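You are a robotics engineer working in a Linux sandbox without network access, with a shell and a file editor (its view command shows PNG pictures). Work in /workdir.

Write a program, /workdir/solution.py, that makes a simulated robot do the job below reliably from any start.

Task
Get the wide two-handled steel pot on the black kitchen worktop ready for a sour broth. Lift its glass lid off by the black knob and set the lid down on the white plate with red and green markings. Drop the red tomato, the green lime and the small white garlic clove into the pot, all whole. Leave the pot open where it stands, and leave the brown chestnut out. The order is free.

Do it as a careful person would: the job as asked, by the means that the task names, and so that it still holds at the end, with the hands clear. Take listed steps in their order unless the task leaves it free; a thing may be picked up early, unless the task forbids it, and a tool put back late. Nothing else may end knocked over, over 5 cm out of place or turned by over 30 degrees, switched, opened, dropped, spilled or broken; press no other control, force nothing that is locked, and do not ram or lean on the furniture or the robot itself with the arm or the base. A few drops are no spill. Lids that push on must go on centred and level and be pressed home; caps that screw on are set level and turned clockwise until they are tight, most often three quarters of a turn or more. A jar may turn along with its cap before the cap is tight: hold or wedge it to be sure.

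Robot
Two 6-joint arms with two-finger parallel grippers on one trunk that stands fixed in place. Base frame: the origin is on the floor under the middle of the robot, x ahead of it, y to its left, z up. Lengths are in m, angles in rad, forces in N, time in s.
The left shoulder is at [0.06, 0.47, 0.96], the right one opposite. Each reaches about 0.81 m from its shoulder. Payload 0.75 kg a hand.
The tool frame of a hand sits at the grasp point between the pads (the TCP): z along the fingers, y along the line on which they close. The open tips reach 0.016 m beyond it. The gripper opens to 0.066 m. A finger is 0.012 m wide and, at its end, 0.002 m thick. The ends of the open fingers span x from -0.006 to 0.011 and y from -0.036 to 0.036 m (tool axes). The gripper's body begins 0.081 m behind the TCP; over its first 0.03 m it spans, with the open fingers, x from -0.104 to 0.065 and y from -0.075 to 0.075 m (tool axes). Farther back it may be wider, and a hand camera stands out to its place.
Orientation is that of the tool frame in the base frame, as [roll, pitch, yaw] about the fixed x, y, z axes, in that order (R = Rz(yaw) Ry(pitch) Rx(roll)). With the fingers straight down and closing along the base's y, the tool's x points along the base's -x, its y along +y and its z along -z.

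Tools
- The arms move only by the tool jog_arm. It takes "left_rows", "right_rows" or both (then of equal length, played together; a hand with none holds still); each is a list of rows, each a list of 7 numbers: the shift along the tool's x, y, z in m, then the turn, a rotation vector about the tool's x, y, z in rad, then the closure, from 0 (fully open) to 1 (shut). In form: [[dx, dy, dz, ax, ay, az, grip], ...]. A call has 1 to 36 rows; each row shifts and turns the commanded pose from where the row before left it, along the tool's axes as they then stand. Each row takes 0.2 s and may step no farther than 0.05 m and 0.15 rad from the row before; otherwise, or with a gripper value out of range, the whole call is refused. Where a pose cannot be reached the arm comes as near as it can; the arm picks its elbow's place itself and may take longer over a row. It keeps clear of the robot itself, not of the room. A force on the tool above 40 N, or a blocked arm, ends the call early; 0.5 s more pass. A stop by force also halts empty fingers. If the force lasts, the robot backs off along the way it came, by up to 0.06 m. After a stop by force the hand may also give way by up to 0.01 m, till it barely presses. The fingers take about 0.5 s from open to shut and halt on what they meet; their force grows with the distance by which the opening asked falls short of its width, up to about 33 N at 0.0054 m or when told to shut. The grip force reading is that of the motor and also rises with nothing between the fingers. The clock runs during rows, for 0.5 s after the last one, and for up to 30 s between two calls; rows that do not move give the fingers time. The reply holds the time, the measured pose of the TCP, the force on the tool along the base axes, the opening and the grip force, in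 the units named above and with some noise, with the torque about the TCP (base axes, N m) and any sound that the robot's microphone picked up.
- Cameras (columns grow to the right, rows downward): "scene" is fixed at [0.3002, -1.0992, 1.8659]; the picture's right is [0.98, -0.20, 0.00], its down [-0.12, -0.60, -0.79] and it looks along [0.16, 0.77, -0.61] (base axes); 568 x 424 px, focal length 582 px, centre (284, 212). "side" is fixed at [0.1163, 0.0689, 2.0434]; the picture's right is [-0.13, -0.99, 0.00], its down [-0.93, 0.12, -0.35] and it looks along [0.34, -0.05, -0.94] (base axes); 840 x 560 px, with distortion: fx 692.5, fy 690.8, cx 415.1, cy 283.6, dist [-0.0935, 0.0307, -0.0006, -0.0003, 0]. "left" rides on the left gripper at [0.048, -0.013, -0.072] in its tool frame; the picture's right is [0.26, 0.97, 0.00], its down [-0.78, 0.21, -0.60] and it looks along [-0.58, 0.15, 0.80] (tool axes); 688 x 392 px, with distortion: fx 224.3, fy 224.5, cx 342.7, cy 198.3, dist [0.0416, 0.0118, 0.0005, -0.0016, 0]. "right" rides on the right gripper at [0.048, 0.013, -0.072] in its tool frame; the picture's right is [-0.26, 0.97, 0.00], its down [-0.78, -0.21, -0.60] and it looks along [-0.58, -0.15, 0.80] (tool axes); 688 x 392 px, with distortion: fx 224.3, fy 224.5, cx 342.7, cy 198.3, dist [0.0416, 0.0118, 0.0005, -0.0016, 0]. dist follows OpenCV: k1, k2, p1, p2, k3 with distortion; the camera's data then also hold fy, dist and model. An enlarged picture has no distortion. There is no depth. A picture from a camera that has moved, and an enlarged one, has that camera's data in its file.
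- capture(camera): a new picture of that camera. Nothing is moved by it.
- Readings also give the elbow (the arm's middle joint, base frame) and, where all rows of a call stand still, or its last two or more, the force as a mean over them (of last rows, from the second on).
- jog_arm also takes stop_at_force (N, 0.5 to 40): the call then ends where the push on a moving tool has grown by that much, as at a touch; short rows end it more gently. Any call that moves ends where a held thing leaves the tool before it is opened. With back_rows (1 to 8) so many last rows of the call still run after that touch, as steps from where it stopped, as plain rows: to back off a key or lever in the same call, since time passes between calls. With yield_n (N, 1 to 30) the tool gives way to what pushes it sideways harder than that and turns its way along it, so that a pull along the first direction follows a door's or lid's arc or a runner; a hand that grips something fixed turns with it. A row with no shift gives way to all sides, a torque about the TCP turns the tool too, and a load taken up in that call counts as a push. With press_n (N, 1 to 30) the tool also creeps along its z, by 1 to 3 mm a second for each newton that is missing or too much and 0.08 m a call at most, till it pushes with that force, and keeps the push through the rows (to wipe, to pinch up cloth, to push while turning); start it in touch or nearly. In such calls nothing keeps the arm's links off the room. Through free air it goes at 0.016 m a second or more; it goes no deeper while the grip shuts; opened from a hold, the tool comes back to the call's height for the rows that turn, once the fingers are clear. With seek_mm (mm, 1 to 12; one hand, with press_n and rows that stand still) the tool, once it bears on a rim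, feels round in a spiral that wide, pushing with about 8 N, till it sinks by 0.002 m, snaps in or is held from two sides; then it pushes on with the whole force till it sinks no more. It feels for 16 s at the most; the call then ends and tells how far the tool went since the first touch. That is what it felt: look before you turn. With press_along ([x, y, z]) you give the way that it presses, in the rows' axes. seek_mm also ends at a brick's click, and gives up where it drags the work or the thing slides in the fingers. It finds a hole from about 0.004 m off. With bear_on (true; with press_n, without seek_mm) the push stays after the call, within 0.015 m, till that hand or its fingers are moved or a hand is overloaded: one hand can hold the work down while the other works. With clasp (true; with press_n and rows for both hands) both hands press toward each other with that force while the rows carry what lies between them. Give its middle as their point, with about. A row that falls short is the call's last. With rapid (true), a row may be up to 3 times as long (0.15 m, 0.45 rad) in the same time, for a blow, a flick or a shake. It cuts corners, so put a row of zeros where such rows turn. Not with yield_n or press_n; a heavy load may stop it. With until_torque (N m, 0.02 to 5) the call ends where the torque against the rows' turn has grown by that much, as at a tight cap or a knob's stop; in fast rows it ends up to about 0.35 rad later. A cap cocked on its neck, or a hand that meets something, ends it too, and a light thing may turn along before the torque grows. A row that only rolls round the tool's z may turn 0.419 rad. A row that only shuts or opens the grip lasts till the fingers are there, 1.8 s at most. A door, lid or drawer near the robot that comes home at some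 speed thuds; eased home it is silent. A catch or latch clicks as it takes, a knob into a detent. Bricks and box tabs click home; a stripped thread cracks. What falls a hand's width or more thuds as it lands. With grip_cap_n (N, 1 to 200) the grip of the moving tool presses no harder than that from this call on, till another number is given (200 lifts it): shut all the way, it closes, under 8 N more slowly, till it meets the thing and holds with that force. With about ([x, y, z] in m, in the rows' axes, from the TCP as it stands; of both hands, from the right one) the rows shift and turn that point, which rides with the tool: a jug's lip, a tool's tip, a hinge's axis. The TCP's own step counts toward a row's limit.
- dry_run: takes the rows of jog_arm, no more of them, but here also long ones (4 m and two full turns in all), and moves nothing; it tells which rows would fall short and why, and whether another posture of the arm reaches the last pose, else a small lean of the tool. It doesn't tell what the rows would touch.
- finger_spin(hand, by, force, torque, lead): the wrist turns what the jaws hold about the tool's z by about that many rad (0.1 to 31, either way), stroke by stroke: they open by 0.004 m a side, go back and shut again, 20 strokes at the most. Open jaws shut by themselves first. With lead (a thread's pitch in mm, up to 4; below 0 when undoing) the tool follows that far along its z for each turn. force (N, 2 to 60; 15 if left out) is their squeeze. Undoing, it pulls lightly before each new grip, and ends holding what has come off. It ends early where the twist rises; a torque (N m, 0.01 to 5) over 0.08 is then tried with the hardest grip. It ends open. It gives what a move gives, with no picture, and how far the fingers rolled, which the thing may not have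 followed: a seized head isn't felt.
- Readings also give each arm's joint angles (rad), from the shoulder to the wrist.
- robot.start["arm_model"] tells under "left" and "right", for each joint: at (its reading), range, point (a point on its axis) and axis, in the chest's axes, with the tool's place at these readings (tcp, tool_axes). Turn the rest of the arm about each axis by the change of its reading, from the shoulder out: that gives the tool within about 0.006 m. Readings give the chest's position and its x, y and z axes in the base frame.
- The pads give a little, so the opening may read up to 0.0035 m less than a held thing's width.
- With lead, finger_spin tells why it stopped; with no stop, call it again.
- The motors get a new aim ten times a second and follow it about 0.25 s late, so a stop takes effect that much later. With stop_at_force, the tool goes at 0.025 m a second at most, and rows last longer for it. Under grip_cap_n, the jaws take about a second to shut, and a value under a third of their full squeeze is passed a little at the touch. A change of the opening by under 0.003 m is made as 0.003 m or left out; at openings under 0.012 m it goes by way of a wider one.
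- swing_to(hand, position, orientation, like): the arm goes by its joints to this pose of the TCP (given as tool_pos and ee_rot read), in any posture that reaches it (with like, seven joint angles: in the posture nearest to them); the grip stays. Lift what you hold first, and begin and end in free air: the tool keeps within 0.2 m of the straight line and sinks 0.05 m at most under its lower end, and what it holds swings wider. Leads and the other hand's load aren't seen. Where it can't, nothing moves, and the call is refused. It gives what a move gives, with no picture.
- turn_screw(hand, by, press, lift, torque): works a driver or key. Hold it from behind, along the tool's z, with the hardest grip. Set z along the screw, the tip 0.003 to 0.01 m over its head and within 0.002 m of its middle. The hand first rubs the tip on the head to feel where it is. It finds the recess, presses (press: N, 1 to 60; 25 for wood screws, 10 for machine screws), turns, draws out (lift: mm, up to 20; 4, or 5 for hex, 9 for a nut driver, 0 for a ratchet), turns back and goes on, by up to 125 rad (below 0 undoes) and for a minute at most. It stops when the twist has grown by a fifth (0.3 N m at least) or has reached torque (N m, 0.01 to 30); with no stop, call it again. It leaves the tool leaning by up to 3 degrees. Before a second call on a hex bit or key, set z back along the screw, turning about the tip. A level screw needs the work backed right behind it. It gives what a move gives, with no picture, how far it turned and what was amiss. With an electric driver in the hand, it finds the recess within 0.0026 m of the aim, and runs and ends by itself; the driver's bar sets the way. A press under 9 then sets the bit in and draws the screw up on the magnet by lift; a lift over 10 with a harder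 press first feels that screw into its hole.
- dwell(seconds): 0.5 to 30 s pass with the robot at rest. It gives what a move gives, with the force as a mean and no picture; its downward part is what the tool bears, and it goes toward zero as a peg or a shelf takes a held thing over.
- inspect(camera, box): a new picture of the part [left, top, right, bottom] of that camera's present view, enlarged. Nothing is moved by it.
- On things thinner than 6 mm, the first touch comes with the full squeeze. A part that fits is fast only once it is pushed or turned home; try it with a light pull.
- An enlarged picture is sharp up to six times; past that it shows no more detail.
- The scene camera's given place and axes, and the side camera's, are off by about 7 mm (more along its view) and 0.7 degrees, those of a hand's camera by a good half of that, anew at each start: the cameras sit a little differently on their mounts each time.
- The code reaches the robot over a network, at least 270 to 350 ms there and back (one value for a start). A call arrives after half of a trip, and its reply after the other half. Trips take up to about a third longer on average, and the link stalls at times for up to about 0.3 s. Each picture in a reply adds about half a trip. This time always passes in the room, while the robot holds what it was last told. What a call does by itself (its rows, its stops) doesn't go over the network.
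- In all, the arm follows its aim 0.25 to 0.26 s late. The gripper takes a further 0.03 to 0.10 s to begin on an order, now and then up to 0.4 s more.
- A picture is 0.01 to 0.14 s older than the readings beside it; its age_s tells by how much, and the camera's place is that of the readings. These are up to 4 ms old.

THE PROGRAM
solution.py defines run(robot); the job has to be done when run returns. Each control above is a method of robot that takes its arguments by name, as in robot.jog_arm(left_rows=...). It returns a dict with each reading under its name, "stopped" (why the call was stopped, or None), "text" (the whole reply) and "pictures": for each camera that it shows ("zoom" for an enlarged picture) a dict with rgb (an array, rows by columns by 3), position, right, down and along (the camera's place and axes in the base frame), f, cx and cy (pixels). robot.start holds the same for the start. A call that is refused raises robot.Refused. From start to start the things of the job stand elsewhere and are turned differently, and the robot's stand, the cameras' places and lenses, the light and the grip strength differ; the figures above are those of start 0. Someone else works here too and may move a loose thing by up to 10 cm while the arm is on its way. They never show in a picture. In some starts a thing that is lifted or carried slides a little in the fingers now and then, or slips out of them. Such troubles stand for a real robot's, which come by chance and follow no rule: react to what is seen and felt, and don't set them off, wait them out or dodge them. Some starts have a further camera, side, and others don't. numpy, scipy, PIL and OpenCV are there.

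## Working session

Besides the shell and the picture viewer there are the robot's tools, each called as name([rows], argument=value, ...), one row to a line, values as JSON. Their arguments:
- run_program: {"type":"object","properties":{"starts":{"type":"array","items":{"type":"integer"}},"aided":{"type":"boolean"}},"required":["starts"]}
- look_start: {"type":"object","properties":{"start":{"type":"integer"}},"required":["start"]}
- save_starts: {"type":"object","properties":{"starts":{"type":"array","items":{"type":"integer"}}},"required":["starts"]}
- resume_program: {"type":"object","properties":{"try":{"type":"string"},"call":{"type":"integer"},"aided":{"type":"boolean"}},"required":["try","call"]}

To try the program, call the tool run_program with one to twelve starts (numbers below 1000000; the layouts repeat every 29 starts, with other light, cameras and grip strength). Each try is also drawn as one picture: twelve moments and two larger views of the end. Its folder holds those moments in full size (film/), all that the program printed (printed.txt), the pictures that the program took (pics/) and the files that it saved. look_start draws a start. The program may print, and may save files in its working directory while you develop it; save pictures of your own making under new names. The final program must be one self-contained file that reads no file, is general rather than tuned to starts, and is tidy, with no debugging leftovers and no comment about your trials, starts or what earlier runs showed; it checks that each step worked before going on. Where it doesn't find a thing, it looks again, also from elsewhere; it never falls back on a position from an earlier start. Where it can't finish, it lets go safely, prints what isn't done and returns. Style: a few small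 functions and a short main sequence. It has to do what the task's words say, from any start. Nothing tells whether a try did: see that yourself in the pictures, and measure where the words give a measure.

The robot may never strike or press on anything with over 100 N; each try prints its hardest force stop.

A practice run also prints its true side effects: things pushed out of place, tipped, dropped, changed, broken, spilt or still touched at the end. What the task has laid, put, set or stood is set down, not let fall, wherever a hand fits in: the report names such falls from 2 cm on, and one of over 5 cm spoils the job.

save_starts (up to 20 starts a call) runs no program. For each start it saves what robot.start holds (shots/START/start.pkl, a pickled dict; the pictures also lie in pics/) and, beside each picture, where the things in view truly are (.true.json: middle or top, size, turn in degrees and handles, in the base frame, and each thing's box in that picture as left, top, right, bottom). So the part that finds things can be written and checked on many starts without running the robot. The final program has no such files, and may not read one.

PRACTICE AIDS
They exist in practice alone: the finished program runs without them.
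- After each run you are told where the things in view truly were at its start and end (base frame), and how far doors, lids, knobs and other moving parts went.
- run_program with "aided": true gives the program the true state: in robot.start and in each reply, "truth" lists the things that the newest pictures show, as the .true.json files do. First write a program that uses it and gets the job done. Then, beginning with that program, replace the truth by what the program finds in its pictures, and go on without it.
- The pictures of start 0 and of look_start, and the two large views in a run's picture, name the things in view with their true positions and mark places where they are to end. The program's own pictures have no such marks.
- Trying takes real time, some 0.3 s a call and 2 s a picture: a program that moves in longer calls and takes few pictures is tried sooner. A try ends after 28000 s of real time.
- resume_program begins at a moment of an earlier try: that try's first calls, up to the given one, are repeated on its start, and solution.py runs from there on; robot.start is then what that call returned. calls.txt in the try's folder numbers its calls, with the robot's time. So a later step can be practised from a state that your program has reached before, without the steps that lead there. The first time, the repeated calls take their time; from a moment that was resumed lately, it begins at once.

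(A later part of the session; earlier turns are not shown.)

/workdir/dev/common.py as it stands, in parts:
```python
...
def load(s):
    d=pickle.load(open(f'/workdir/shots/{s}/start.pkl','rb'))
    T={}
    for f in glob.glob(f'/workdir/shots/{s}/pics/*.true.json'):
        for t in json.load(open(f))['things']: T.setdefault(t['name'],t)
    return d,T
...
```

```bash
cd /workdir/dev; cat p1_motion.py p3_plan.py
```

```text
# ---------------------------------------------------------------- the arms

# How far the soft joints come to rest from their command: by the arm's weight, and by friction either way.
SAG = np.array([0.0, 0.019, 0.004, 0.0, 0.0, 0.0])
FRICTION = np.array([0.003, 0.020, 0.010, 0.006, 0.006, 0.005])


class Trouble(Exception):
    """A step did not go as planned."""


class Arm:
    """One arm: its kinematics, its latest readings and its moves. A pose is (place, axes)."""

    def __init__(self, robot, side):
        self.robot, self.side, self.grip, self.holds = robot, side, 0.0, None
        model = robot.start["arm_model"][side]
        chain = np.array([model["point"][1], model["point"][3], model["point"][5], model["tcp"]])
        self.shoulder = chain[0] + robot.start["chest position"]
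        self.upper, self.fore, self.hand = norm(np.diff(chain, axis=0), axis=1)
        self.offset, self.camera_shift, self.sag, self.way = np.zeros(3), np.zeros(3), SAG, np.zeros(6)
        self.read(robot.start)
        self.aim = self.pose

    def read(self, reply):
        self.pose = (reply[self.side + "_tool_pos"] - self.offset, turn("xyz", reply[self.side + "_ee_rot"]))
        self.width, self.stopped = reply[self.side + "_gripper_width"], reply["stopped"]

    def picture(self):
        return self.robot.capture(camera=self.side)["pictures"][self.side]

    def view(self):
        return View(self.picture(), self.pose[1] @ self.camera_shift - self.offset)

    def allow_for(self, error):
        """From now on allow for the hand finding things that far from where the fixed cameras see them."""
        self.offset, self.shoulder = self.offset + error, self.shoulder - error
        self.pose, self.aim = shifted(self.pose, -error), shifted(self.aim, -error)

    def axes_for(self, place, tilt, swing=0.0, roll=0.0):
        """Tool axes with the fingers tilted from straight down, away from the shoulder."""
        return turn("ZYZ", [bearing(place - self.shoulder) + swing, np.pi - tilt, roll])

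    def joints(self, pose):
        """Bearing, upper arm's lean, elbow's bend and the three wrist angles of a pose."""
        place, axes = pose
        x, y, z = wrist = place - self.hand * axes[:, 2] - self.shoulder
        cos = (wrist @ wrist - self.upper ** 2 - self.fore ** 2) / (2 * self.upper * self.fore)
        bend = np.arccos(np.clip(cos, -1, 1))
        lean = np.arctan2(np.hypot(x, y), z) - np.arctan2(self.fore * np.sin(bend), self.upper + self.fore * np.cos(bend))
        m = turn("ZY", [bearing(wrist), lean + bend]).T @ axes
        return np.array([bearing(wrist), lean, bend, bearing(m[:, 2]),
                         np.arccos(np.clip(m[2, 2], -1, 1)), np.arctan2(m[2, 1], -m[2, 0])])

    def pose_at(self, q):
        fore = turn("ZY", [q[0], q[1] + q[2]])
        axes = fore @ turn("ZYZ", q[3:])
        elbow = self.shoulder + self.upper * turn("ZY", q[:2])[:, 2]
        return elbow + self.fore * fore[:, 2] + self.hand * axes[:, 2], axes

    def slack(self, pose):
        """How much farther the arm could stretch in that pose."""
        return self.upper + self.fore - norm(pose[0] - self.hand * pose[1][:, 2] - self.shoulder)

    def reaches(self, pose, slack=0.006):
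        """With that much slack, within the joints' ranges, and with the wrist not straight."""
        _, lean, bend, twist, pitch, spin = self.joints(pose)
        return self.slack(pose) > slack and lean < 1.38 and bend < 2.6 and 0.2 < pitch < 2.1 and abs(twist) < 2.3 and abs(spin) < 2.6

    def at_height(self, pose, z):
        """The pose moved to that height, and drawn toward the shoulder where the arm would be stretched."""
        place, axes = pose[0] * LEVEL + z * UP, pose[1]
        while self.slack((place, axes)) < 0.016:
            place = place + 0.002 * unit((self.shoulder - place) * LEVEL)
        return place, axes

    def path(self, pose, step):
        """Joint angles along the way to the pose, which is straight unless the hand has to turn."""
        start, goal = self.joints(self.pose), self.joints(pose)
        count = int(max(norm(pose[0] - self.pose[0]) / step, abs(goal - start).max() / 0.09)) + 2
        if not np.allclose(pose[1], self.pose[1], atol=0.08):
            return np.linspace(start, goal, count)
        return [start] + [self.joints((place, pose[1])) for place in np.linspace(self.pose[0], pose[0], count)[1:]]

    def rows(self, path):
        """The rows that take the arm along the path, leading each joint by as much as it lags."""
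        rows = []
        for before, q in zip(path, path[1:]):
            self.way = np.where(abs(q - before) > 0.001, np.sign(q - before), self.way)
            (place, axes), self.aim = self.aim, self.pose_at(q - self.sag + FRICTION * self.way)
            spin = Rotation.from_matrix(axes.T @ self.aim[1]).as_rotvec()
            parts = int(max(norm(self.aim[0] - place) / 0.048, norm(spin) / 0.14)) + 1
            for part in range(parts):
                turned = axes @ Rotation.from_rotvec(spin * part / parts).as_matrix()
                rows.append([*((self.aim[0] - place) @ turned / parts).tolist(), *(spin / parts).tolist(), self.grip])
        return rows

    def jog(self, rows, **options):
        for first in range(0, len(rows), 36):
            self.read(self.robot.jog_arm(**{self.side + "_rows": rows[first:first + 36]}, **options))
            if self.stopped:
                break

    def move(self, pose, step=0.03):
        """Go to the pose. Friction alone can stop a stretched arm, so a stop gets two more, slower tries."""
        for _ in range(3):
            self.jog(self.rows(self.path(pose, step)))
            q = self.joints(self.pose)
            if self.stopped:
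                self.way, step = np.array([0, 1, 0, 0, 0, 0]), min(step, 0.015)
            else:
                self.sag = SAG + np.clip(q - self.joints(self.aim) + FRICTION * self.way - SAG, -0.05, 0.05)
            self.aim = self.pose_at(q - self.sag + FRICTION * self.way)
            if self.holds and self.width < 0.008:
                raise Trouble(f"the {self.holds} slipped out of the fingers")
            if not self.stopped:
                return
        raise Trouble(f"the {self.side} arm was stopped: {self.stopped}")

    def settle(self, pose, step=0.015, within=0.002):
        """Go to the pose and make up for what is still missing."""
        for _ in range(3):
            self.move(pose, step)
            if norm(self.pose[0] - pose[0]) < within:
                break

    def travel(self, pose, z):
        """Go to the pose by way of that height."""
        if self.pose[0][2] < z - 0.01:
            self.move(self.at_height(self.pose, z), 0.02)
        if pose[0][2] < z - 0.01:
            self.move(self.at_height(pose, z))
        self.move(pose, 0.03)

    def stand(self, inward=0.0, reach=0.32, tilt=0.9):
        """Go to a place high over the worktop's front edge, turned inward by that angle."""
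        place = self.shoulder + turn("z", -np.sign(self.shoulder[1]) * inward) @ [reach, 0, 0.21]
        if norm(place - self.pose[0]) > 0.04 or not np.allclose(self.axes_for(place, tilt), self.pose[1], atol=0.2):
            self.travel((place, self.axes_for(place, tilt)), CLEAR)

    def set_grip(self, closure, **options):
        self.grip = closure
        self.jog([[0, 0, 0, 0, 0, 0, closure]] * 4, **options)


# ---------------------------------------------------------------- room for the hand

def both_sides(x, y, z):
    points = lattice(x, y, z, step=0.016)
    return np.vstack([points, points * [1, -1, 1]])


FINGERTIPS = both_sides((-0.002, 0.008), (0.033, 0.038), (-0.004, 0.016))
HAND = np.vstack([both_sides((-0.012, 0.016), (0.033, 0.048), (-0.030, -0.022)),       # fingers
                  both_sides((-0.024, 0.024), (0.033, 0.058), (-0.066, -0.045)),
                  both_sides((-0.022, 0.022), (0.008, 0.075), (-0.100, -0.068)),       # rail
                  both_sides((0.043, 0.061), (0.008, 0.024), (-0.088, -0.070)),        # camera
                  both_sides((-0.115, -0.070), (0.008, 0.022), (-0.125, -0.094)),      # bracket
                  both_sides((-0.036, 0.036), (0.012, 0.036), (-0.200, -0.110))[::3]])  # wrist
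PADS = np.array([0.003, 0.0, 0.0])


def outside(*overhangs):
    """Distance to a block, from how far a point lies beyond each of its pairs of faces."""
    overhangs = np.array(overhangs)
    return norm(np.maximum(overhangs, 0), axis=0) + np.minimum(overhangs.max(axis=0), 0)


def gaps(points, things):
    """How far each point is from the nearest of the things."""
    z, found = points[:, 2], [np.full(len(points), 0.2)]
    for name, thing in things.items():
        x, y, height = ((points - thing.place) @ thing.axes).T
        radius = np.hypot(x, y)
        if name == "pot":
            found.append(outside(abs(radius - POT_RADIUS + 0.002) - 0.002, z - POT_RIM))
            found.append(outside(POT_RADIUS - abs(x), abs(x) - HANDLE_END, abs(y) - HANDLE_HALF, abs(z - HANDLE_Z) - 0.006))
        elif name == "lid":
            found.append(outside(radius - LID_RADIUS, height + 0.024 + 0.02 * (radius / LID_RADIUS) ** 2))
            found.append(outside(radius - KNOB_RADIUS, height - 0.006))
        elif name == "plate":
            found.append(outside(radius - PLATE_RADIUS, z - PLATE_RIM))
        else:
            found.append(np.hypot(radius, height) - RADIUS[name])
    return np.min(found, axis=0)


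def room(poses, things):
    """The least gap between the hand and the things or the worktop, over those poses."""
    body, tips = (np.vstack([place + points @ axes.T for place, axes in poses]) for points in (HAND, FINGERTIPS))
    return min(gaps(np.vstack([body, tips]), things).min(), body[:, 2].min() - TOP)


def without(things, name):
    return {other: thing for other, thing in things.items() if other != name}


def backed(pose, distance, name=None):
    """The pose drawn back along the fingers; from the lid on the level, where its knob shows against the wall."""
    return pose[0] - distance * unit(pose[1][:, 2] * (LEVEL if name == "lid" else 1)), pose[1]


def shifted(pose, shift):
    return pose[0] + shift, pose[1]


def grasps(arm, name, things):
    """Ways to hold a thing where it is, as (cost, pose); plain ones cost least."""
    thing = things[name]
    if name == "lid":
        for tilt, swing in itertools.product(np.radians(range(58, 70, 2)), np.radians(range(-40, 41, 10))):
            axes = arm.axes_for(thing.place, tilt, swing)
            if arm.reaches((things["plate"].place * LEVEL + KNOB_ON_PLATE * UP, axes)):
                yield 2 * tilt + abs(swing), (thing.place - axes @ PADS, axes)
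        return
    for tilt, swing, roll in itertools.product(np.radians([25, 32, 39, 45, 50, 55, 60, 63]),
                                               np.radians(range(-60, 61, 12)), np.radians(range(-60, 61, 15))):
        axes = arm.axes_for(thing.place, tilt, swing, roll)
        slant, pose = abs(axes[2, 1]), (thing.place - axes @ PADS, axes)
        cost = 1.5 * abs(tilt - 0.58) + 0.5 * abs(swing) + 0.4 * abs(roll) + 2 * slant
        cost += 0.9 * (name == "lime") * (axes[:, 1] @ thing.axes[:, 0]) ** 2
        too_low = (TOP + 0.002 - pose[0][2] - (FINGERTIPS @ axes[2]).min()) / -axes[2, 2]
        if slant < (0.05 if name == "garlic" else 0.3):
            yield cost, backed(pose, max(too_low, 0.0))
            yield cost + 0.6, backed(pose, max(too_low, 0.01))


def room_at(arm, name, pose, things):
    """The room that the hand has on its way to that grasp of a thing, and up from it."""
    way = [backed(pose, distance, name) for distance in np.linspace(0, HOVER, 5)]
    way += [arm.at_height(end, end[0][2] + rise) for end in (way[0], way[-1]) for rise in (0.03, 0.07)]
    return room(way, without(things, name))


def risk(arm, pose, gap):
    """What it costs that the arm is stretched in the pose, or that the hand has little room."""
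    slack = arm.slack(pose)
    return 40 * max(0, 0.03 - slack) + 150 * max(0, 0.012 - slack) + 150 * max(0, 0.022 - gap)


def plan_grasp(arm, name, things):
    """The best way for this arm to take a thing, as (cost, pose); the pose is None if there is none."""
    best = np.inf, None
    for cost, pose in sorted(grasps(arm, name, things), key=lambda grasp: grasp[0]):
        if cost + risk(arm, pose, 1) < best[0] and arm.reaches(pose, -0.02) and arm.reaches(backed(pose, HOVER, name)):
            gap = room_at(arm, name, pose, things)
            if gap > 0 and cost + risk(arm, pose, gap) < best[0]:
                best = cost + risk(arm, pose, gap), pose
    return best


def plan_drop(arm, name, things):
    """The pose that holds a food low over the pot with room to spare, or None if it is out of reach."""
    pot, best = things["pot"].place * LEVEL, (np.inf, None)
    inward, widest = unit(arm.shoulder * LEVEL - pot), min(0.05, POT_RADIUS - RADIUS[name] - 0.024)
    for z, shift, tilt in itertools.product(POT_RIM + np.arange(0, 0.051, 0.01), np.linspace(-0.015, widest, 7),
                                            np.radians([15, 25, 35, 45, 55, 62, 68, 74])):
        place = pot + shift * inward + z * UP
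        pose = place, arm.axes_for(place, tilt)
        cost = 25 * z + 8 * abs(shift) + 0.1 * tilt + risk(arm, pose, 1)
        if cost < best[0] and arm.reaches(pose, 0.011):
            way = [pose, arm.at_height(pose, (z + CARRY) / 2), arm.at_height(pose, CARRY)]
            if room(way, without(things, name)) > 0.018:
                best = cost, pose
    return best[1]


def plan_relay(arm, other, name, things, grasp):
    """The best way to set a food down so that the other arm can take it on, as (cost, pose)."""
    held, best = things[name], (np.inf, None)
    for x, y in lattice((FRONT + 0.05, FRONT + 0.08), (0.16, 0.28), step=0.025) + [0, things["pot"].place[1]]:
        spot = np.array([x, y, held.place[2]])
        swung = turn("z", bearing(spot - arm.shoulder) - bearing(grasp[1][:, 2]))
        pose = spot + swung @ (grasp[0] - held.place), swung @ grasp[1]
        gap = room_at(arm, name, pose, things)
        cost = risk(arm, pose, gap) + 4 * (FRONT + 0.2 - x)
        if gap > 0.005 and cost < best[0] and arm.reaches(shifted(pose, 0.03 * UP), 0.01):
            cost += plan_grasp(other, name, things | {name: Thing(spot, swung @ held.axes)})[0]
            best = min(best, (cost, pose), key=lambda plan: plan[0])
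    return best
```

```bash
cd /workdir/dev; cat p4_map.py p5_job.py rec.py
```

```text
# ---------------------------------------------------------------- keeping track of the things

# The least score that counts as seeing a thing, and the step of the first search for it.
SURE = {"lid": 0.33, "plate": 0.37, "pot": 0.25, "tomato": 0.33, "lime": 0.35, "garlic": 0.5, "chestnut": 0.6}
STEP = {"lid": 0.005, "plate": 0.008, "pot": 0.004, "tomato": 0.008, "lime": 0.008, "garlic": 0.004, "chestnut": 0.006}
NEVER_NEAR = {"plate": {"pot": 0.17}, "garlic": {"plate": 0.11}, "chestnut": {"pot": 0.13, "plate": 0.11, "garlic": 0.02}}


def apart(a, b):
    return norm((a - b) * LEVEL)


class Worktop:
    """The things as they were last seen, and the cameras that watch them."""

    def __init__(self, robot, arms):
        self.robot, self.arms = robot, arms
        self.shifts = {camera: np.zeros(3) for camera in ("side", "scene") if camera in robot.start["pictures"]}
        self.things, self.in_pot, self.doubts = {}, set(), []

    def views(self):
        return [View(self.robot.capture(camera=camera)["pictures"][camera], shift) for camera, shift in self.shifts.items()]

    def distance(self, name, place):
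        return apart(place, self.things[name].place) if name in self.things else np.inf

    def trust(self, name, thing):
        """By how much a sighting is better than needed; less where the hand has looked in vain."""
        x, y, _ = place = thing.place
        if not FRONT - 0.03 < x < 0.77 or abs(y) > 0.6 or any(self.distance(other, place) < least
                                                              for other, least in NEVER_NEAR.get(name, {}).items()):
            return -1
        doubts = sum(other == name and apart(place, spot) < 0.04 for other, spot in self.doubts)
        doubts += name in self.in_pot and self.distance("pot", place) > POT_RADIUS
        return thing.score - SURE[name] - 0.07 * doubts

    def sight(self, name, views, z, near):
        """The thing at that height, near where it was last seen or else anywhere on the worktop."""
        tiles = [(0.615, y) for y in np.arange(-0.525, 0.6, 0.15)]
        if near:
            tiles = self.things[name].place[:2] + np.array([(0, 0), (0, -0.1), (0, 0.1)])
        found = [view.fit(name, np.array([x, y, z]), (0.145, 0.075, 0), STEP[name]) for view in views for x, y in tiles]
        best = max(found, key=lambda thing: self.trust(name, thing))
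        return best if self.trust(name, best) > 0 else None

    def update(self, name, views, near=False):
        """Look for a thing in the views. While the pot is shut, it goes by its lid."""
        if name == "pot" and (name not in self.things or self.lid_on("pot", 0.03)):
            return
        thing = self.sight(name, views, HEIGHT[name], near or name == "pot")
        off_pot = self.distance("pot", thing.place) if thing else np.nan
        if name == "lid" and 0.12 < off_pot < np.inf:
            thing = self.sight(name, views, KNOB_ON_PLATE, near)
        elif name in ("lid", "pot") and off_pot > 0.01:
            rim = thing.place * LEVEL + POT_RIM * UP
            self.things["pot"] = surest(view.fit("handles", rim, (0, 0, 0), 0.001) for view in views)
        if name in FOODS and off_pot < POT_RADIUS:
            self.in_pot.add(name)
            self.things.pop(name, None)
        elif thing and name != "pot":
            self.things[name] = thing

    def survey(self, names, near=False):
        """Look for those things with the fixed cameras."""
        views = self.views()
        for name in names:
            self.update(name, views, near)

    def missing(self, name):
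        return name not in self.things and name not in self.in_pot

    def search(self, name):
        """Look for a missing thing with each hand's camera from several places."""
        for arm in self.arms if name in FOODS else self.arms[::-1]:
            for inward, reach in ((0.1, 0.34), (0.6, 0.42), (0.9, 0.48)):
                if self.missing(name):
                    arm.stand(inward, reach, 0.45)
                    self.update(name, [arm.view()])
            arm.stand()

    def align_cameras(self):
        """Make the scene camera agree with the nearer side camera on where the lid is."""
        lids = [self.sight("lid", [view], KNOB_ON_POT, False) for view in self.views()]
        if all(lids) and apart(lids[0].place, lids[-1].place) < 0.06:
            self.shifts["scene"] = lids[0].place - lids[-1].place

    def other(self, arm):
        return self.arms[arm is self.arms[0]]

    def lid_on(self, name, within):
        return "lid" in self.things and self.distance(name, self.things["lid"].place) < within


# ---------------------------------------------------------------- the job

# For each thing to take: its shape seen from close by, the least score for that, the grip's force, and its width.
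TAKE = {"lid": ("knob", 0.3, 30, (0.034, 0.047)), "tomato": ("tomato", 0.3, 10, (0.040, 0.063)),
        "lime": ("lime", 0.33, 10, (0.038, 0.063)), "garlic": ("clove", 0.38, 10, (0.010, 0.025))}
TRIES = 7


def look(top, arm, name, place, span):
    """Find the thing with the hand's own camera, within span of its place, and set the arm's aim by it."""
    shape, least = TAKE[name][:2]
    thing = arm.view().fit_close(shape, place, span)
    if thing.score < least:
        top.doubts.append((name, place))
        arm.allow_for(-arm.offset)
        raise Trouble(f"the {name} is not where it was seen")
    arm.allow_for(thing.place - place)


def pick(top, arm, name, grasp):
    """Close in on a thing by sight and grip it."""
    place = top.things[name].place
    arm.travel(backed(grasp, HOVER, name), CLEAR)
    top.survey(list(top.things), near=True)
    if top.distance(name, place) > 0.025 or room_at(arm, name, grasp, top.things) < -0.005:
        raise Trouble(f"the {name} or a thing beside it has been moved")
    del top.things[name]
    for span, distance in ((0.05, 0.06), (0.018, 0.033), (0.012, 0.0)):
        look(top, arm, name, place, span)
        if not arm.reaches(grasp, 0.002):
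            raise Trouble(f"the {name} lies farther off than it seemed")
        arm.settle(backed(grasp, distance, name), 0.01, 0.003 + 0.1 * distance)
    force, (least, most) = TAKE[name][2:]
    arm.set_grip(1.0, grip_cap_n=force)
    if not least < arm.width < most:
        raise Trouble(f"the fingers missed the {name}")
    arm.holds = name


def let_go(arm):
    arm.holds = None
    arm.set_grip(0.0)


def set_down(arm, pose):
    """Lower what the hand holds until it rests, let go, and lift the hand off."""
    arm.settle(shifted(pose, 0.02 * UP), within=0.005)
    for depth in (0.006, 0.012, 0.02):
        arm.move(shifted(pose, -depth * UP), 0.004)
        if arm.pose[0][2] > pose[0][2] - depth + 0.003:
            break
    let_go(arm)
    arm.move(arm.at_height(pose, pose[0][2] + 0.05), 0.012)


def carry(top, arm, target, pose, z):
    """Carry the load at that height to above a pose over the target; False if the target has been moved meanwhile."""
    place = top.things[target].place
    arm.settle(arm.at_height(arm.pose, z), 0.012, 0.008)
    arm.move(arm.at_height(pose, z), 0.018)
    top.survey([target], near=True)
    return top.distance(target, place) < 0.015


def move_lid(top, arm, name, grasp):
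    """Lift the lid by its knob and set it down on the middle of the plate."""
    knob = top.things[name].place
    pick(top, arm, name, grasp)
    for _ in range(3):
        goal = top.things["plate"].place * LEVEL + KNOB_ON_PLATE * UP
        if carry(top, arm, "plate", shifted(grasp, goal - knob), grasp[0][2] + 0.04):
            set_down(arm, shifted(grasp, goal - knob))
            top.things[name] = Thing(goal)
            return
    raise Trouble("the plate does not stay in place")


def move_food(top, arm, name, grasp):
    """Drop a food into the pot or, if this arm can't reach the pot, set it down where the other can take it on."""
    food = top.things[name]
    pick(top, arm, name, grasp)
    while pose := plan_drop(arm, name, top.things):
        if carry(top, arm, "pot", pose, CARRY):
            arm.settle(pose, within=0.008)
            let_go(arm)
            top.in_pot.add(name)
            arm.move(arm.at_height(pose, CARRY), 0.015)
            return
    pose = plan_relay(arm, top.other(arm), name, top.things | {name: food}, grasp)[1]
    if pose is None:
        raise Trouble(f"there is no way to the pot for the {name}")
    arm.travel(shifted(pose, 0.03 * UP), TOP + 0.11)
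    set_down(arm, pose)
    top.things[name] = food._replace(place=food.place + pose[0] - grasp[0])


def food_steps(top, names):
    """The ways to bring a food on, as (cost, step); those near the pot cost less, to clear the way for the others."""
    for name, arm in itertools.product(names, top.arms):
        cost, grasp = plan_grasp(arm, name, top.things)
        if grasp and not plan_drop(arm, name, top.things):
            cost += plan_relay(arm, top.other(arm), name, top.things, grasp)[0]
        if cost < np.inf:
            yield cost + 8 * top.distance("pot", top.things[name].place), (move_food, arm, name, grasp)


def next_step(top, tries):
    """Look at the worktop and say what to do next; None when nothing more can be done."""
    top.survey(["lid", "plate", "pot", *FOODS, "chestnut"])
    for name in ("lid", "plate", *FOODS):
        if top.missing(name) and tries[name] < TRIES:
            attempt(top.search, name)
            tries[name] += 3 * top.missing(name)
    if {"lid", "plate"} <= set(top.things) and not top.lid_on("plate", 0.03) and tries["lid"] < TRIES:
        if grasp := plan_grasp(top.arms[1], "lid", top.things)[1]:
            return move_lid, top.arms[1], "lid", grasp
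    if "pot" in top.things and not top.lid_on("pot", 0.17):
        steps = food_steps(top, [name for name in FOODS if name in top.things and tries[name] < TRIES])
        return min(steps, key=lambda step: step[0], default=(0, None))[1]


def empty_hand(top, arm, grasp):
    """After trouble: put what is still held back where it was taken, or open the fingers."""
    if arm.holds and arm.width > 0.008:
        arm.travel(shifted(grasp, 0.03 * UP), max(arm.pose[0][2], grasp[0][2] + 0.04))
        set_down(arm, grasp)
    elif arm.grip:
        if arm.holds in FOODS and top.distance("pot", arm.pose[0]) < POT_RADIUS - 0.02:
            top.in_pot.add(arm.holds)
        let_go(arm)


def attempt(step, *args):
    try:
        step(*args)
    except Trouble as trouble:
        print("Trouble:", trouble)


def run(robot):
    arms, tries = (Arm(robot, "left"), Arm(robot, "right")), Counter()
    for arm in arms:
        arm.stand()
        arm.camera_shift = camera_shift(arm.picture(), arm.pose)
    top = Worktop(robot, arms)
    top.align_cameras()
    while plan := next_step(top, tries):
        step, arm, name, grasp = plan
        tries[name] += 1
        attempt(step, top, arm, name, grasp)
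        attempt(empty_hand, top, arm, grasp)
        attempt(arm.stand)
    if not top.lid_on("plate", 0.04):
        print("Not done: the lid is not on the plate.")
    for name in FOODS:
        if name in top.things or name not in top.in_pot:
            print(f"Not done: the {name} is not in the pot.")


import pickle, traceback, sys
NAMES = dict(tomato='tomato', lime='lime', garlic='garlic clove', pot='steel pot', plate='breakfast plate', lid='steel pot lid', chestnut='chestnut')
class Rec:
    def __init__(s, robot, drop_side=False):
        s._r, s.start, s.Refused, s.n, s.log, s.tag, s.truth = robot, robot.start, robot.Refused, 0, [], None, {}
        if drop_side:
            s.start = dict(robot.start); s.start['pictures'] = {k: v for k, v in robot.start['pictures'].items() if k != 'side'}
        s.notes = open('notes.txt', 'w')
        s._keep('start', {}, robot.start)
    def note(s, *a):
        print('[%d]' % s.n, *a, file=s.notes, flush=True)
    def _keep(s, name, k, r):
        for t in r.get('truth', []) or []: s.truth[t['name']] = t
        e = {a: b for a, b in r.items() if a not in ('pictures',)}
        e['pictures'] = {c: {a: b for a, b in p.items() if a != 'rgb'} for c, p in r.get('pictures', {}).items()}
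        f, stack = sys._getframe(2), []
        while f: stack.append(f.f_code.co_name); f = f.f_back
        e.update(n=s.n, call=name, args={a: b for a, b in k.items() if 'rows' not in a}, tag=s.tag, stack=stack[:7])
        s.log.append(e)
        if r.get('stopped'): print('[call %d stopped: %s]' % (s.n, r['stopped'][:90])); s.note('STOP', r['stopped'])
        extra = [l for l in r['text'].split('\n') if not l.startswith(('left_', 'right_', 'time_s', 'chest', 'taken')) and 'joints allow' not in l and 'of its own' not in l and 'stops so far' not in l]
        if extra: s.note('says:', ' | '.join(extra))
    def __getattr__(s, name):
        def call(**k):
            r = getattr(s._r, name)(**k); s.n += 1; s._keep(name, k, r); return r
        return call

def mm(v): return (1000 * np.asarray(v)).round(1).tolist()
def true_place(R, name):
    t = R.truth.get(NAMES[name])
    if t is None: return None
    return np.array(t['centre']) * LEVEL + (t['centre'][2] + {'lid': 0.024, 'tomato': -0.001, 'garlic': -0.004, 'pot': 0.043, 'plate': 0.011}.get(name, 0)) * UP

def instrument(R):
    g = globals()
    move, update, fit, grip = Arm.move, Worktop.update, View.fit_close, Arm.set_grip
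    def move2(self, pose, *a, **k):
        try: move(self, pose, *a, **k)
        finally: R.note('  move', self.side[0], sys._getframe(1).f_code.co_name, pose[0].round(3).tolist(), 'err', mm(self.pose[0] - pose[0]), 'bend %.2f' % self.joints(self.pose)[2], 'sag', mm(self.sag[:3]), 'w %.4f' % self.width)
    def update2(self, name, views, *a):
        R.last = None; r = update(self, name, views, *a); t = R.last; p = true_place(R, name)
        R.note('  see', name, 'NONE' if t is None else (t.place.round(3).tolist(), round(float(t.score), 2), '' if p is None else mm(t.place - p)), 'in pot' if name in self.in_pot else '')
        return r
    def fit2(self, name, *a, **k):
        t = fit(self, name, *a, **k)
        if sys._getframe(1).f_code.co_name in ('look', 'look_lid'):
            p = true_place(R, {'clove': 'garlic', 'knob': 'lid', 'dome': 'lid'}.get(name, name))
            R.note('LOOK', name, t.place.round(3).tolist(), 'score %.2f' % t.score, 'range %.3f' % norm(t.place - self.origin), 'from guess', mm(t.place - a[0]), '' if p is None else ('from truth', mm(t.place - p)))
        return t
    def grip2(self, c, **k):
        grip(self, c, **k); R.note('GRIP', self.side, c, 'w %.4f' % self.width, self.pose[0].round(3).tolist())
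    Arm.move, Worktop.update, View.fit_close, Arm.set_grip = move2, update2, fit2, grip2
    shift = g['camera_shift']
    def shift2(*a):
        s = shift(*a); R.note('camera shift', mm(s)); return s
    g['camera_shift'] = shift2
    next0 = g['next_step']
    def next2(*a):
        import time; t0 = time.process_time(); p = next0(*a)
        if p: R.note('STEP', p[0].__name__, p[1].side, p[2], 'tilt %.0f' % np.degrees(np.arccos(-p[3][1][2, 2])), 'bend %.2f' % p[1].joints(p[3])[2], 'room %.3f' % room_at(p[1], p[2], p[3], a[0].things), 'cpu %.1f' % (time.process_time() - t0))
        return p
    g['next_step'] = next2
    sight0 = Worktop.sight
    def sight2(self, *a):
        R.last = sight0(self, *a); return R.last
    Worktop.sight = sight2
    look0 = g['look']
    def look2(top, arm, name, place, *a, **k):
        R.tag = (arm.side, name, place.copy(), arm.camera_shift.copy(), arm.pose, arm.offset.copy())
        try: return look0(top, arm, name, place, *a, **k)
        finally: R.tag = None; R.note('   offset', mm(arm.offset))
    g['look'] = look2

real_run = run
def run(robot):
    R = Rec(robot, drop_side=DROP_SIDE(robot)); instrument(R); hook(R)
    try: real_run(R)
    except Exception: print(traceback.format_exc())
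    print('calls', R.n, 'pictures', sum(len(e['pictures']) for e in R.log), 'time', [e['time_s'] for e in R.log if 'time_s' in e][-1], 'side' if 'side' in R.start['pictures'] else 'no side')
    pickle.dump(R.log, open('log.pkl', 'wb'))
def DROP_SIDE(robot): return False
def hook(R): pass
```

```bash
cd /workdir/dev; cat t_plan.py common.py t_edge.py trk.py; ls ../runs; ls ../runs/011
```

```text
from common import *
import time,sys
exec(''.join(open(f).read() for f in ('p0_head.py','p2_view.py','p1_motion.py','p3_plan.py','p4_map.py','p5_job.py')))
class Rb: pass
def things_of(T):
    th={}
    for n,k in dict(tomato='tomato',lime='lime',garlic='garlic clove',pot='steel pot',plate='breakfast plate').items():
        th[n]=Thing(np.array([*T[k]['centre'][:2],HEIGHT[n]]),turn('z',np.radians(T[k]['yaw'])))
    th['lid']=Thing(th['pot'].place*LEVEL+KNOB_ON_POT*UP)
    return th
def desc(a,n,p,th): return '%s%s t%.0f g%.0f b%.2f '%(n[0],a.side[0].upper(),np.degrees(np.arccos(-p[1][2,2])),1000*room_at(a,n,p,th),a.joints(p)[2])
def simulate(s,err=0,rs=None):
    d,T=load(s); r=Rb(); r.start=d; th=things_of(T); t0=time.time(); A=[Arm(r,x) for x in ('left','right')]
    if err:
        common=rs.normal(0,err,3)*LEVEL
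        for a in A: a.allow_for(common+rs.normal(0,0.006,3))
    top=Worktop(r,A); top.things=th
    c,p=plan_grasp(A[1],'lid',th); line='%2d '%s+(desc(A[1],'lid',p,th) if p else 'NO LID')
    th['lid']=Thing(th['plate'].place*LEVEL+KNOB_ON_PLATE*UP)
    for k in range(8):
        todo=[n for n in FOODS if n in th]
        if not todo: break
        st=min(food_steps(top,todo),key=lambda s:s[0],default=(0,None))[1]
        if st is None: line+='| STUCK %s'%todo; break
        _,a,n,p=st; line+='| '+desc(a,n,p,th); dp=plan_drop(a,n,th)
        if dp is None:
            q=plan_relay(a,top.other(a),n,th,p)[1]; th[n]=Thing(th[n].place+q[0]-p[0],q[1]@p[1].T@th[n].axes); line+='RELAY %s '%th[n].place[:2].round(2)
        else: line+='z%.0f b%.2f'%(1000*(dp[0][2]-POT_RIM),a.joints(dp)[2]); del th[n]
    return line+' %.1fs'%(time.time()-t0)
if __name__=='__main__':
  rs=np.random.RandomState(1)
  for s in eval(sys.argv[1]): print(simulate(s,float(sys.argv[2]) if len(sys.argv)>2 else 0,rs),flush=True)
import pickle, json, glob, os, numpy as np
def load(s):
    d=pickle.load(open(f'/workdir/shots/{s}/start.pkl','rb'))
    T={}
    for f in glob.glob(f'/workdir/shots/{s}/pics/*.true.json'):
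        for t in json.load(open(f))['things']: T.setdefault(t['name'],t)
    return d,T
def starts():
    return sorted(int(x) for x in os.listdir('/workdir/shots'))
from t_vis import *
np.set_printoptions(linewidth=200,suppress=True)
def prof(v,z):
    xs=np.arange(0.40,0.62,0.002); pts=lattice((0,0),(-0.3,0.45),(0,0),step=0.01); places=np.c_[xs,0*xs,0*xs+z]
    st=v.steps('dark',pts,np.array([-1.,0,0]),places,0.006)
    return xs,np.median(st,1),st.mean(1)
for s in range(30):
    line='%2d'%s
    for ss in (s,s+29):
      d,T=load(ss)
      for cam in ('side','scene'):
        v=View(d['pictures'][cam]); xs,m,a=prof(v,TOP); i=a.argmax()
        line+=' | %s cx%.2f %.3f s%.2f beyond %.2f'%(cam[:2],v.origin[0],xs[i],a[i],a[xs>xs[i]+0.02].max(initial=0))
    print(line)
import pickle,sys,numpy as np
# when did things truly move
for run in sys.argv[1:]:
    L=pickle.load(open(f'/workdir/runs/{run}/log.pkl','rb')); last={}
    for e in L:
        for t in e.get('truth') or []:
            c=np.array(t['centre']); n=t['name']
            if n in last and np.linalg.norm(c-last[n][1])>0.0025 and n.split()[0] not in ('gas','dishwasher','oven'):
                print(run,'calls %d-%d'%(last[n][0],e['n']),n,(1000*(c-last[n][1])).round(),'->',c.round(3),'yaw',t.get('yaw'))
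            last[n]=(e['n'],c)
003_start0
004_start2
005_start0
005_start18
006_start18
006_start5
008_start3
009_start12
009_start14
009_start18
009_start22
009_start25
009_start28
009_start35
009_start9
010_start0
010_start3
011_start22
011_start25
011_start26ls: cannot access '../runs/011': No such file or directory
```

View /workdir/start0/pics/000_side.png

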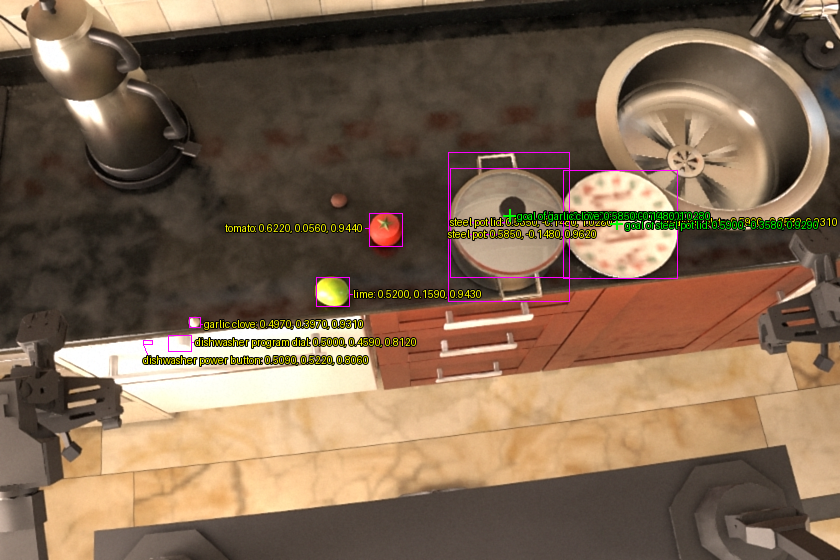

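```bash
cd /workdir/dev; export OMP_NUM_THREADS=1 OPENBLAS_NUM_THREADS=1; python - <<'E'
from common import *
for s in range(29):
    d,T=load(s)
    f=lambda k:'(%.3f %6.3f)'%tuple(T[k]['centre'][:2]) if k in T else '(     none    )'
    print('%2d'%s,'pot',f('steel pot'),'%4.0f'%T['steel pot']['yaw'],'plate',f('breakfast plate'),'tom',f('tomato'),'lime',f('lime'),'gar',f('garlic clove'),'ch',f('chestnut'),'chest',np.round(d['chest position'],3), 'side' in d['pictures'])
E
python t_plan.py "range(29)"
```

```text
 0 pot (0.585 -0.148)    0 plate (0.590 -0.358) tom (0.622  0.056) lime (0.520  0.159) gar (0.497  0.397) ch (     none    ) chest [-0.   -0.    0.96] True
 1 pot (0.600 -0.126) -177 plate (0.590 -0.376) tom (0.588  0.054) lime (0.651  0.253) gar (0.702  0.340) ch (     none    ) chest [0.   0.   0.96] True
 2 pot (0.585 -0.092)    0 plate (0.590 -0.302) tom (0.632  0.062) lime (0.543  0.266) gar (0.547  0.339) ch (     none    ) chest [-0.    0.    0.96] True
 3 pot (0.585 -0.184)    0 plate (0.626 -0.432) tom (0.578  0.032) lime (0.560  0.166) gar (0.582  0.428) ch (     none    ) chest [-0.   -0.    0.96] True
 4 pot (0.664 -0.172)    6 plate (0.599 -0.418) tom (0.529 -0.001) lime (0.640  0.159) gar (0.679  0.363) ch (     none    ) chest [-0.    0.    0.96] True
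 5 pot (0.613 -0.092)  172 plate (0.590 -0.345) tom (0.546  0.130) lime (0.642  0.113) gar (0.577  0.244) ch (     none    ) chest [0.   0.   0.96] True
 6 pot (0.585 -0.148)    0 plate (0.590 -0.358) tom (0.581  0.057) lime (0.535  0.209) gar (0.498  0.347) ch (     none    ) chest [-0.    0.    0.96] True
 7 pot (0.619 -0.086)  143 plate (0.590 -0.369) tom (0.575  0.205) lime (0.685  0.249) gar (0.617  0.322) ch (     none    ) chest [0.   0.   0.96] True
 8 pot (0.656 -0.101)   13 plate (0.590 -0.350) tom (0.557  0.093) lime (0.525  0.196) gar (0.637  0.253) ch (     none    ) chest [-0.    0.    0.96] True
 9 pot (0.607 -0.090)    3 plate (0.590 -0.310) tom (0.627  0.155) lime (0.626  0.317) gar (0.502  0.323) ch (     none    ) chest [0.   0.   0.96] True
10 pot (0.585 -0.141)    0 plate (0.610 -0.392) tom (0.592  0.010) lime (0.519  0.111) gar (0.600  0.386) ch (     none    ) chest [-0.    0.    0.96] True
11 pot (0.616 -0.244)  177 plate (0.590 -0.463) tom (0.579 -0.002) lime (0.612  0.084) gar (0.521  0.251) ch (     none    ) chest [-0.   -0.    0.96] True
12 pot (0.585 -0.160)    0 plate (0.590 -0.370) tom (0.557  0.091) lime (0.611  0.211) gar (0.630  0.312) ch (     none    ) chest [-0.   -0.    0.96] True
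13 pot (0.636 -0.075)   10 plate (0.602 -0.310) tom (0.608  0.128) lime (0.577  0.234) gar (0.614  0.413) ch (     none    ) chest [-0.    0.    0.96] True
14 pot (0.637 -0.166)  178 plate (0.576 -0.408) tom (0.538 -0.005) lime (0.588  0.077) gar (0.582  0.407) ch (     none    ) chest [0.   0.   0.96] True
15 pot (0.662 -0.104)  175 plate (0.607 -0.326) tom (0.511  0.098) lime (0.629  0.160) gar (0.512  0.372) ch (     none    ) chest [-0.    0.    0.96] True
16 pot (0.585 -0.028)    0 plate (0.599 -0.296) tom (0.549  0.166) lime (0.560  0.322) gar (0.644  0.360) ch (     none    ) chest [-0.    0.    0.96] True
17 pot (0.686 -0.144)   -9 plate (0.615 -0.419) tom (0.570  0.105) lime (0.560  0.190) gar (0.606  0.301) ch (     none    ) chest [-0.   -0.    0.96] True
18 pot (0.602  0.041) -174 plate (0.619 -0.280) tom (0.525  0.217) lime (0.620  0.271) gar (0.608  0.372) ch (     none    ) chest [0.   0.   0.96] True
19 pot (0.602  0.020) -155 plate (0.578 -0.272) tom (0.577  0.227) lime (0.560  0.330) gar (0.645  0.462) ch (     none    ) chest [0.   0.   0.96] True
20 pot (0.585 -0.134)    0 plate (0.590 -0.344) tom (0.585  0.083) lime (0.633  0.156) gar (0.518  0.272) ch (     none    ) chest [-0.    0.    0.96] True
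21 pot (0.585 -0.139)    0 plate (0.618 -0.405) tom (0.583  0.061) lime (0.587  0.178) gar (0.599  0.352) ch (     none    ) chest [-0.    0.    0.96] True
22 pot (0.585 -0.214)    0 plate (0.605 -0.479) tom (0.641 -0.039) lime (0.551  0.033) gar (0.620  0.320) ch (     none    ) chest [-0.   -0.    0.96] True
23 pot (0.585 -0.073)    0 plate (0.602 -0.298) tom (0.663  0.107) lime (0.562  0.184) gar (0.530  0.334) ch (     none    ) chest [ 0.   -0.    0.96] True
24 pot (0.656 -0.126)   93 plate (0.665 -0.417) tom (0.673  0.111) lime (0.610  0.217) gar (0.655  0.374) ch (     none    ) chest [0.   0.   0.96] True
25 pot (0.594  0.045)  -82 plate (0.590 -0.245) tom (0.622  0.237) lime (0.644  0.323) gar (0.631  0.391) ch (     none    ) chest [-0.    0.    0.96] True
26 pot (0.693 -0.149)    0 plate (0.642 -0.430) tom (0.636  0.022) lime (0.634  0.136) gar (0.654  0.423) ch (     none    ) chest [-0.   -0.    0.96] True
27 pot (0.585 -0.057)    0 plate (0.590 -0.267) tom (0.516  0.148) lime (0.610  0.315) gar (0.592  0.390) ch (     none    ) chest [ 0.   -0.    0.96] True
28 pot (0.647 -0.043)    0 plate (0.571 -0.278) tom (0.569  0.130) lime (0.531  0.233) gar (0.596  0.388) ch (     none    ) chest [-0.    0.    0.96] True
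 0 lR t58 g34 b1.25 | tL t50 g24 b0.64 z30 b0.44| lL t32 g35 b0.98 z30 b0.44| gL t32 g30 b1.85 z30 b0.55 2.2s
 1 lR t58 g34 b1.12 | tL t39 g32 b0.73 z30 b0.53| lL t32 g35 b0.69 z30 b0.53| gL t32 g30 b0.74 z30 b0.49 2.5s
 2 lR t58 g34 b1.08 | tL t50 g22 b0.75 z30 b0.68| lL t32 g24 b1.36 z30 b0.68| gL t32 g30 b1.60 z20 b0.63 2.4s
 3 lR t58 g34 b1.34 | tL t39 g32 b0.67 RELAY [0.53 0.05] | tR t45 g29 b0.65 z0 b0.80| lL t32 g35 b1.02 RELAY [0.53 0.05] | lR t45 g29 b0.63 z0 b0.80| gL t32 g30 b1.52 RELAY [0.55 0.05] | gR t45 g23 b0.63 z0 b0.74 23.9s
 4 lR t58 g34 b0.91 | tR t39 g32 b0.80 z0 b0.64| lL t39 g32 b0.73 RELAY [ 0.53 -0.01] | lR t32 g30 b0.62 z0 b0.64| gL t32 g30 b0.95 RELAY [0.55 0.01] | gR t39 g26 b0.69 z0 b0.69 21.8s
 5 lR t58 g34 b0.94 | tL t32 g35 b1.12 z30 b0.60| lL t39 g32 b0.62 z30 b0.60| gL t32 g30 b1.33 z30 b0.66 2.5s
 6 lR t58 g34 b1.25 | tL t39 g32 b0.79 z30 b0.44| lL t32 g35 b1.39 z30 b0.44| gL t32 g30 b1.80 z30 b0.54 1.9s
 7 lR t58 g34 b0.88 | tL t32 g35 b1.20 z50 b0.65| gL t32 g30 b1.26 z40 b0.63| lL t39 g32 b0.69 z50 b0.65 2.4s
 8 lR t58 g34 b0.70 | tL t25 g26 b0.72 RELAY [0.53 0.06] | tR t50 g24 b0.71 z10 b0.68| gL t32 g24 b1.03 RELAY [0.53 0.06] | gR t45 g23 b0.66 z10 b0.62| lL t32 g35 b1.08 RELAY [0.53 0.06] | lR t50 g24 b0.69 z10 b0.68 28.7s
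 9 lR t58 g34 b0.96 | tL t32 g35 b0.72 z30 b0.64| gL t32 g30 b1.76 z30 b0.71| lL t32 g35 b0.90 z30 b0.64 2.3s
10 lR t58 g34 b1.23 | lL t32 g35 b1.18 z30 b0.51| tL t50 g22 b0.71 z30 b0.51| gL t32 g30 b1.41 z30 b0.60 3.4s
11 lR t58 g34 b1.33 | tR t45 g29 b0.65 z0 b0.79| lL t39 g32 b0.68 RELAY [ 0.53 -0.01] | lR t32 g35 b0.62 z0 b0.79| gL t32 g30 b1.58 RELAY [0.55 0.01] | gR t39 g26 b0.70 z0 b0.72 9.1s
12 lR t58 g34 b1.28 | tL t32 g35 b0.91 RELAY [0.54 0.05] | tR t50 g23 b0.65 z0 b0.71| gL t32 g30 b1.18 z30 b0.42| lL t32 g35 b0.73 RELAY [0.53 0.07] | lR t50 g24 b0.60 z0 b0.71 29.4s
13 lR t58 g34 b0.72 | tL t32 g22 b0.75 z30 b0.55| lL t32 g35 b1.13 z30 b0.55| gL t32 g30 b1.36 z30 b0.61 1.0s
14 lR t58 g34 b1.05 | tR t39 g22 b0.75 z0 b0.66| lL t32 g35 b0.63 RELAY [0.53 0.02] | lR t39 g32 b0.65 z0 b0.66| gL t32 g30 b1.51 RELAY [0.55 0.02] | gR t39 g26 b0.65 z0 b0.69 11.7s
15 lR t58 g34 b0.66 | tR t50 g24 b0.52 z10 b0.64| lL t32 g35 b0.70 RELAY [0.53 0.06] | lR t50 g24 b0.57 z10 b0.64| gL t32 g30 b1.77 RELAY [0.53 0.06] | gR t45 g19 b0.64 z10 b0.69 14.8s
16 lR t58 g34 b0.82 | tL t32 g35 b1.22 z20 b0.73| lL t32 g35 b1.19 z20 b0.73| gL t32 g30 b1.16 z20 b0.68 1.0s
17 lR t58 g34 b0.65 | tL t25 g21 b0.69 RELAY [0.53 0.06] | tR t50 g24 b0.68 z10 b0.63| gL t32 g30 b1.29 RELAY [0.53 0.04] | gR t39 g26 b0.59 z10 b0.68| lL t32 g35 b0.99 RELAY [0.53 0.02] | lR t39 g29 b0.64 z10 b0.63 11.9s
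18 lR t66 g22 b0.40 | tL t32 g35 b1.45 z10 b0.68| lL t32 g35 b1.11 z10 b0.68| gL t32 g30 b1.36 z10 b0.72 0.9s
19 lR t62 g29 b0.51 | tL t32 g27 b1.18 z10 b0.65| lL t32 g35 b1.20 z10 b0.65| gL t32 g30 b1.22 z10 b0.70 1.2s
20 lR t58 g34 b1.21 | tL t32 g19 b0.66 z30 b0.57| lL t39 g32 b0.63 z30 b0.57| gL t32 g30 b1.63 z30 b0.54 1.5s
21 lR t58 g34 b1.23 | tL t32 g24 b0.57 z30 b0.53| lL t32 g35 b0.78 z30 b0.53| gL t32 g30 b1.39 z30 b0.50 1.4s
22 lR t58 g34 b1.41 | lR t45 g29 b0.61 z0 b0.91| gL t32 g30 b1.24 RELAY [0.55 0.02] | gR t39 g26 b0.65 z0 b0.85| tR t55 g0 b0.56 z0 b0.91 7.1s
23 lR t58 g34 b1.01 | lL t32 g35 b0.96 z20 b0.70| tL t45 g29 b0.60 z20 b0.70| gL t32 g30 b1.67 z20 b0.66 1.8s
24 lR t58 g34 b0.80 | tL t45 g18 b0.47 RELAY [0.53 0.03] | tR t45 g29 b0.75 z10 b0.71| gL t32 g30 b1.11 RELAY [0.53 0.04] | gR t39 g26 b0.64 z10 b0.74| lL t32 g35 b0.75 RELAY [0.53 0.03] | lR t45 g29 b0.74 z10 b0.71 21.0s
25 lR t66 g22 b0.45 | tL t25 g22 b0.71 z10 b0.76| lL t32 g23 b1.06 z10 b0.76| gL t32 g30 b1.26 z0 b0.60 1.0s
26 lR t60 g32 b0.67 | lL t39 g32 b0.80 RELAY [0.54 0.01] | lR t39 g26 b0.62 z10 b0.68| tL t50 g24 b0.46 RELAY [0.54 0.01] | tR t39 g26 b0.62 z10 b0.68| gL t32 g30 b1.15 RELAY [0.55 0.01] | gR t39 g25 b0.69 z10 b0.64 16.4s
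27 lR t58 g34 b0.95 | tL t32 g35 b1.31 z20 b0.80| lL t32 g35 b1.01 z20 b0.80| gL t32 g30 b1.45 z20 b0.77 1.0s
28 lR t62 g29 b0.56 | tL t25 g28 b0.82 z30 b0.67| lL t32 g35 b1.26 z30 b0.67| gL t32 g30 b1.43 z30 b0.64 0.9s
```

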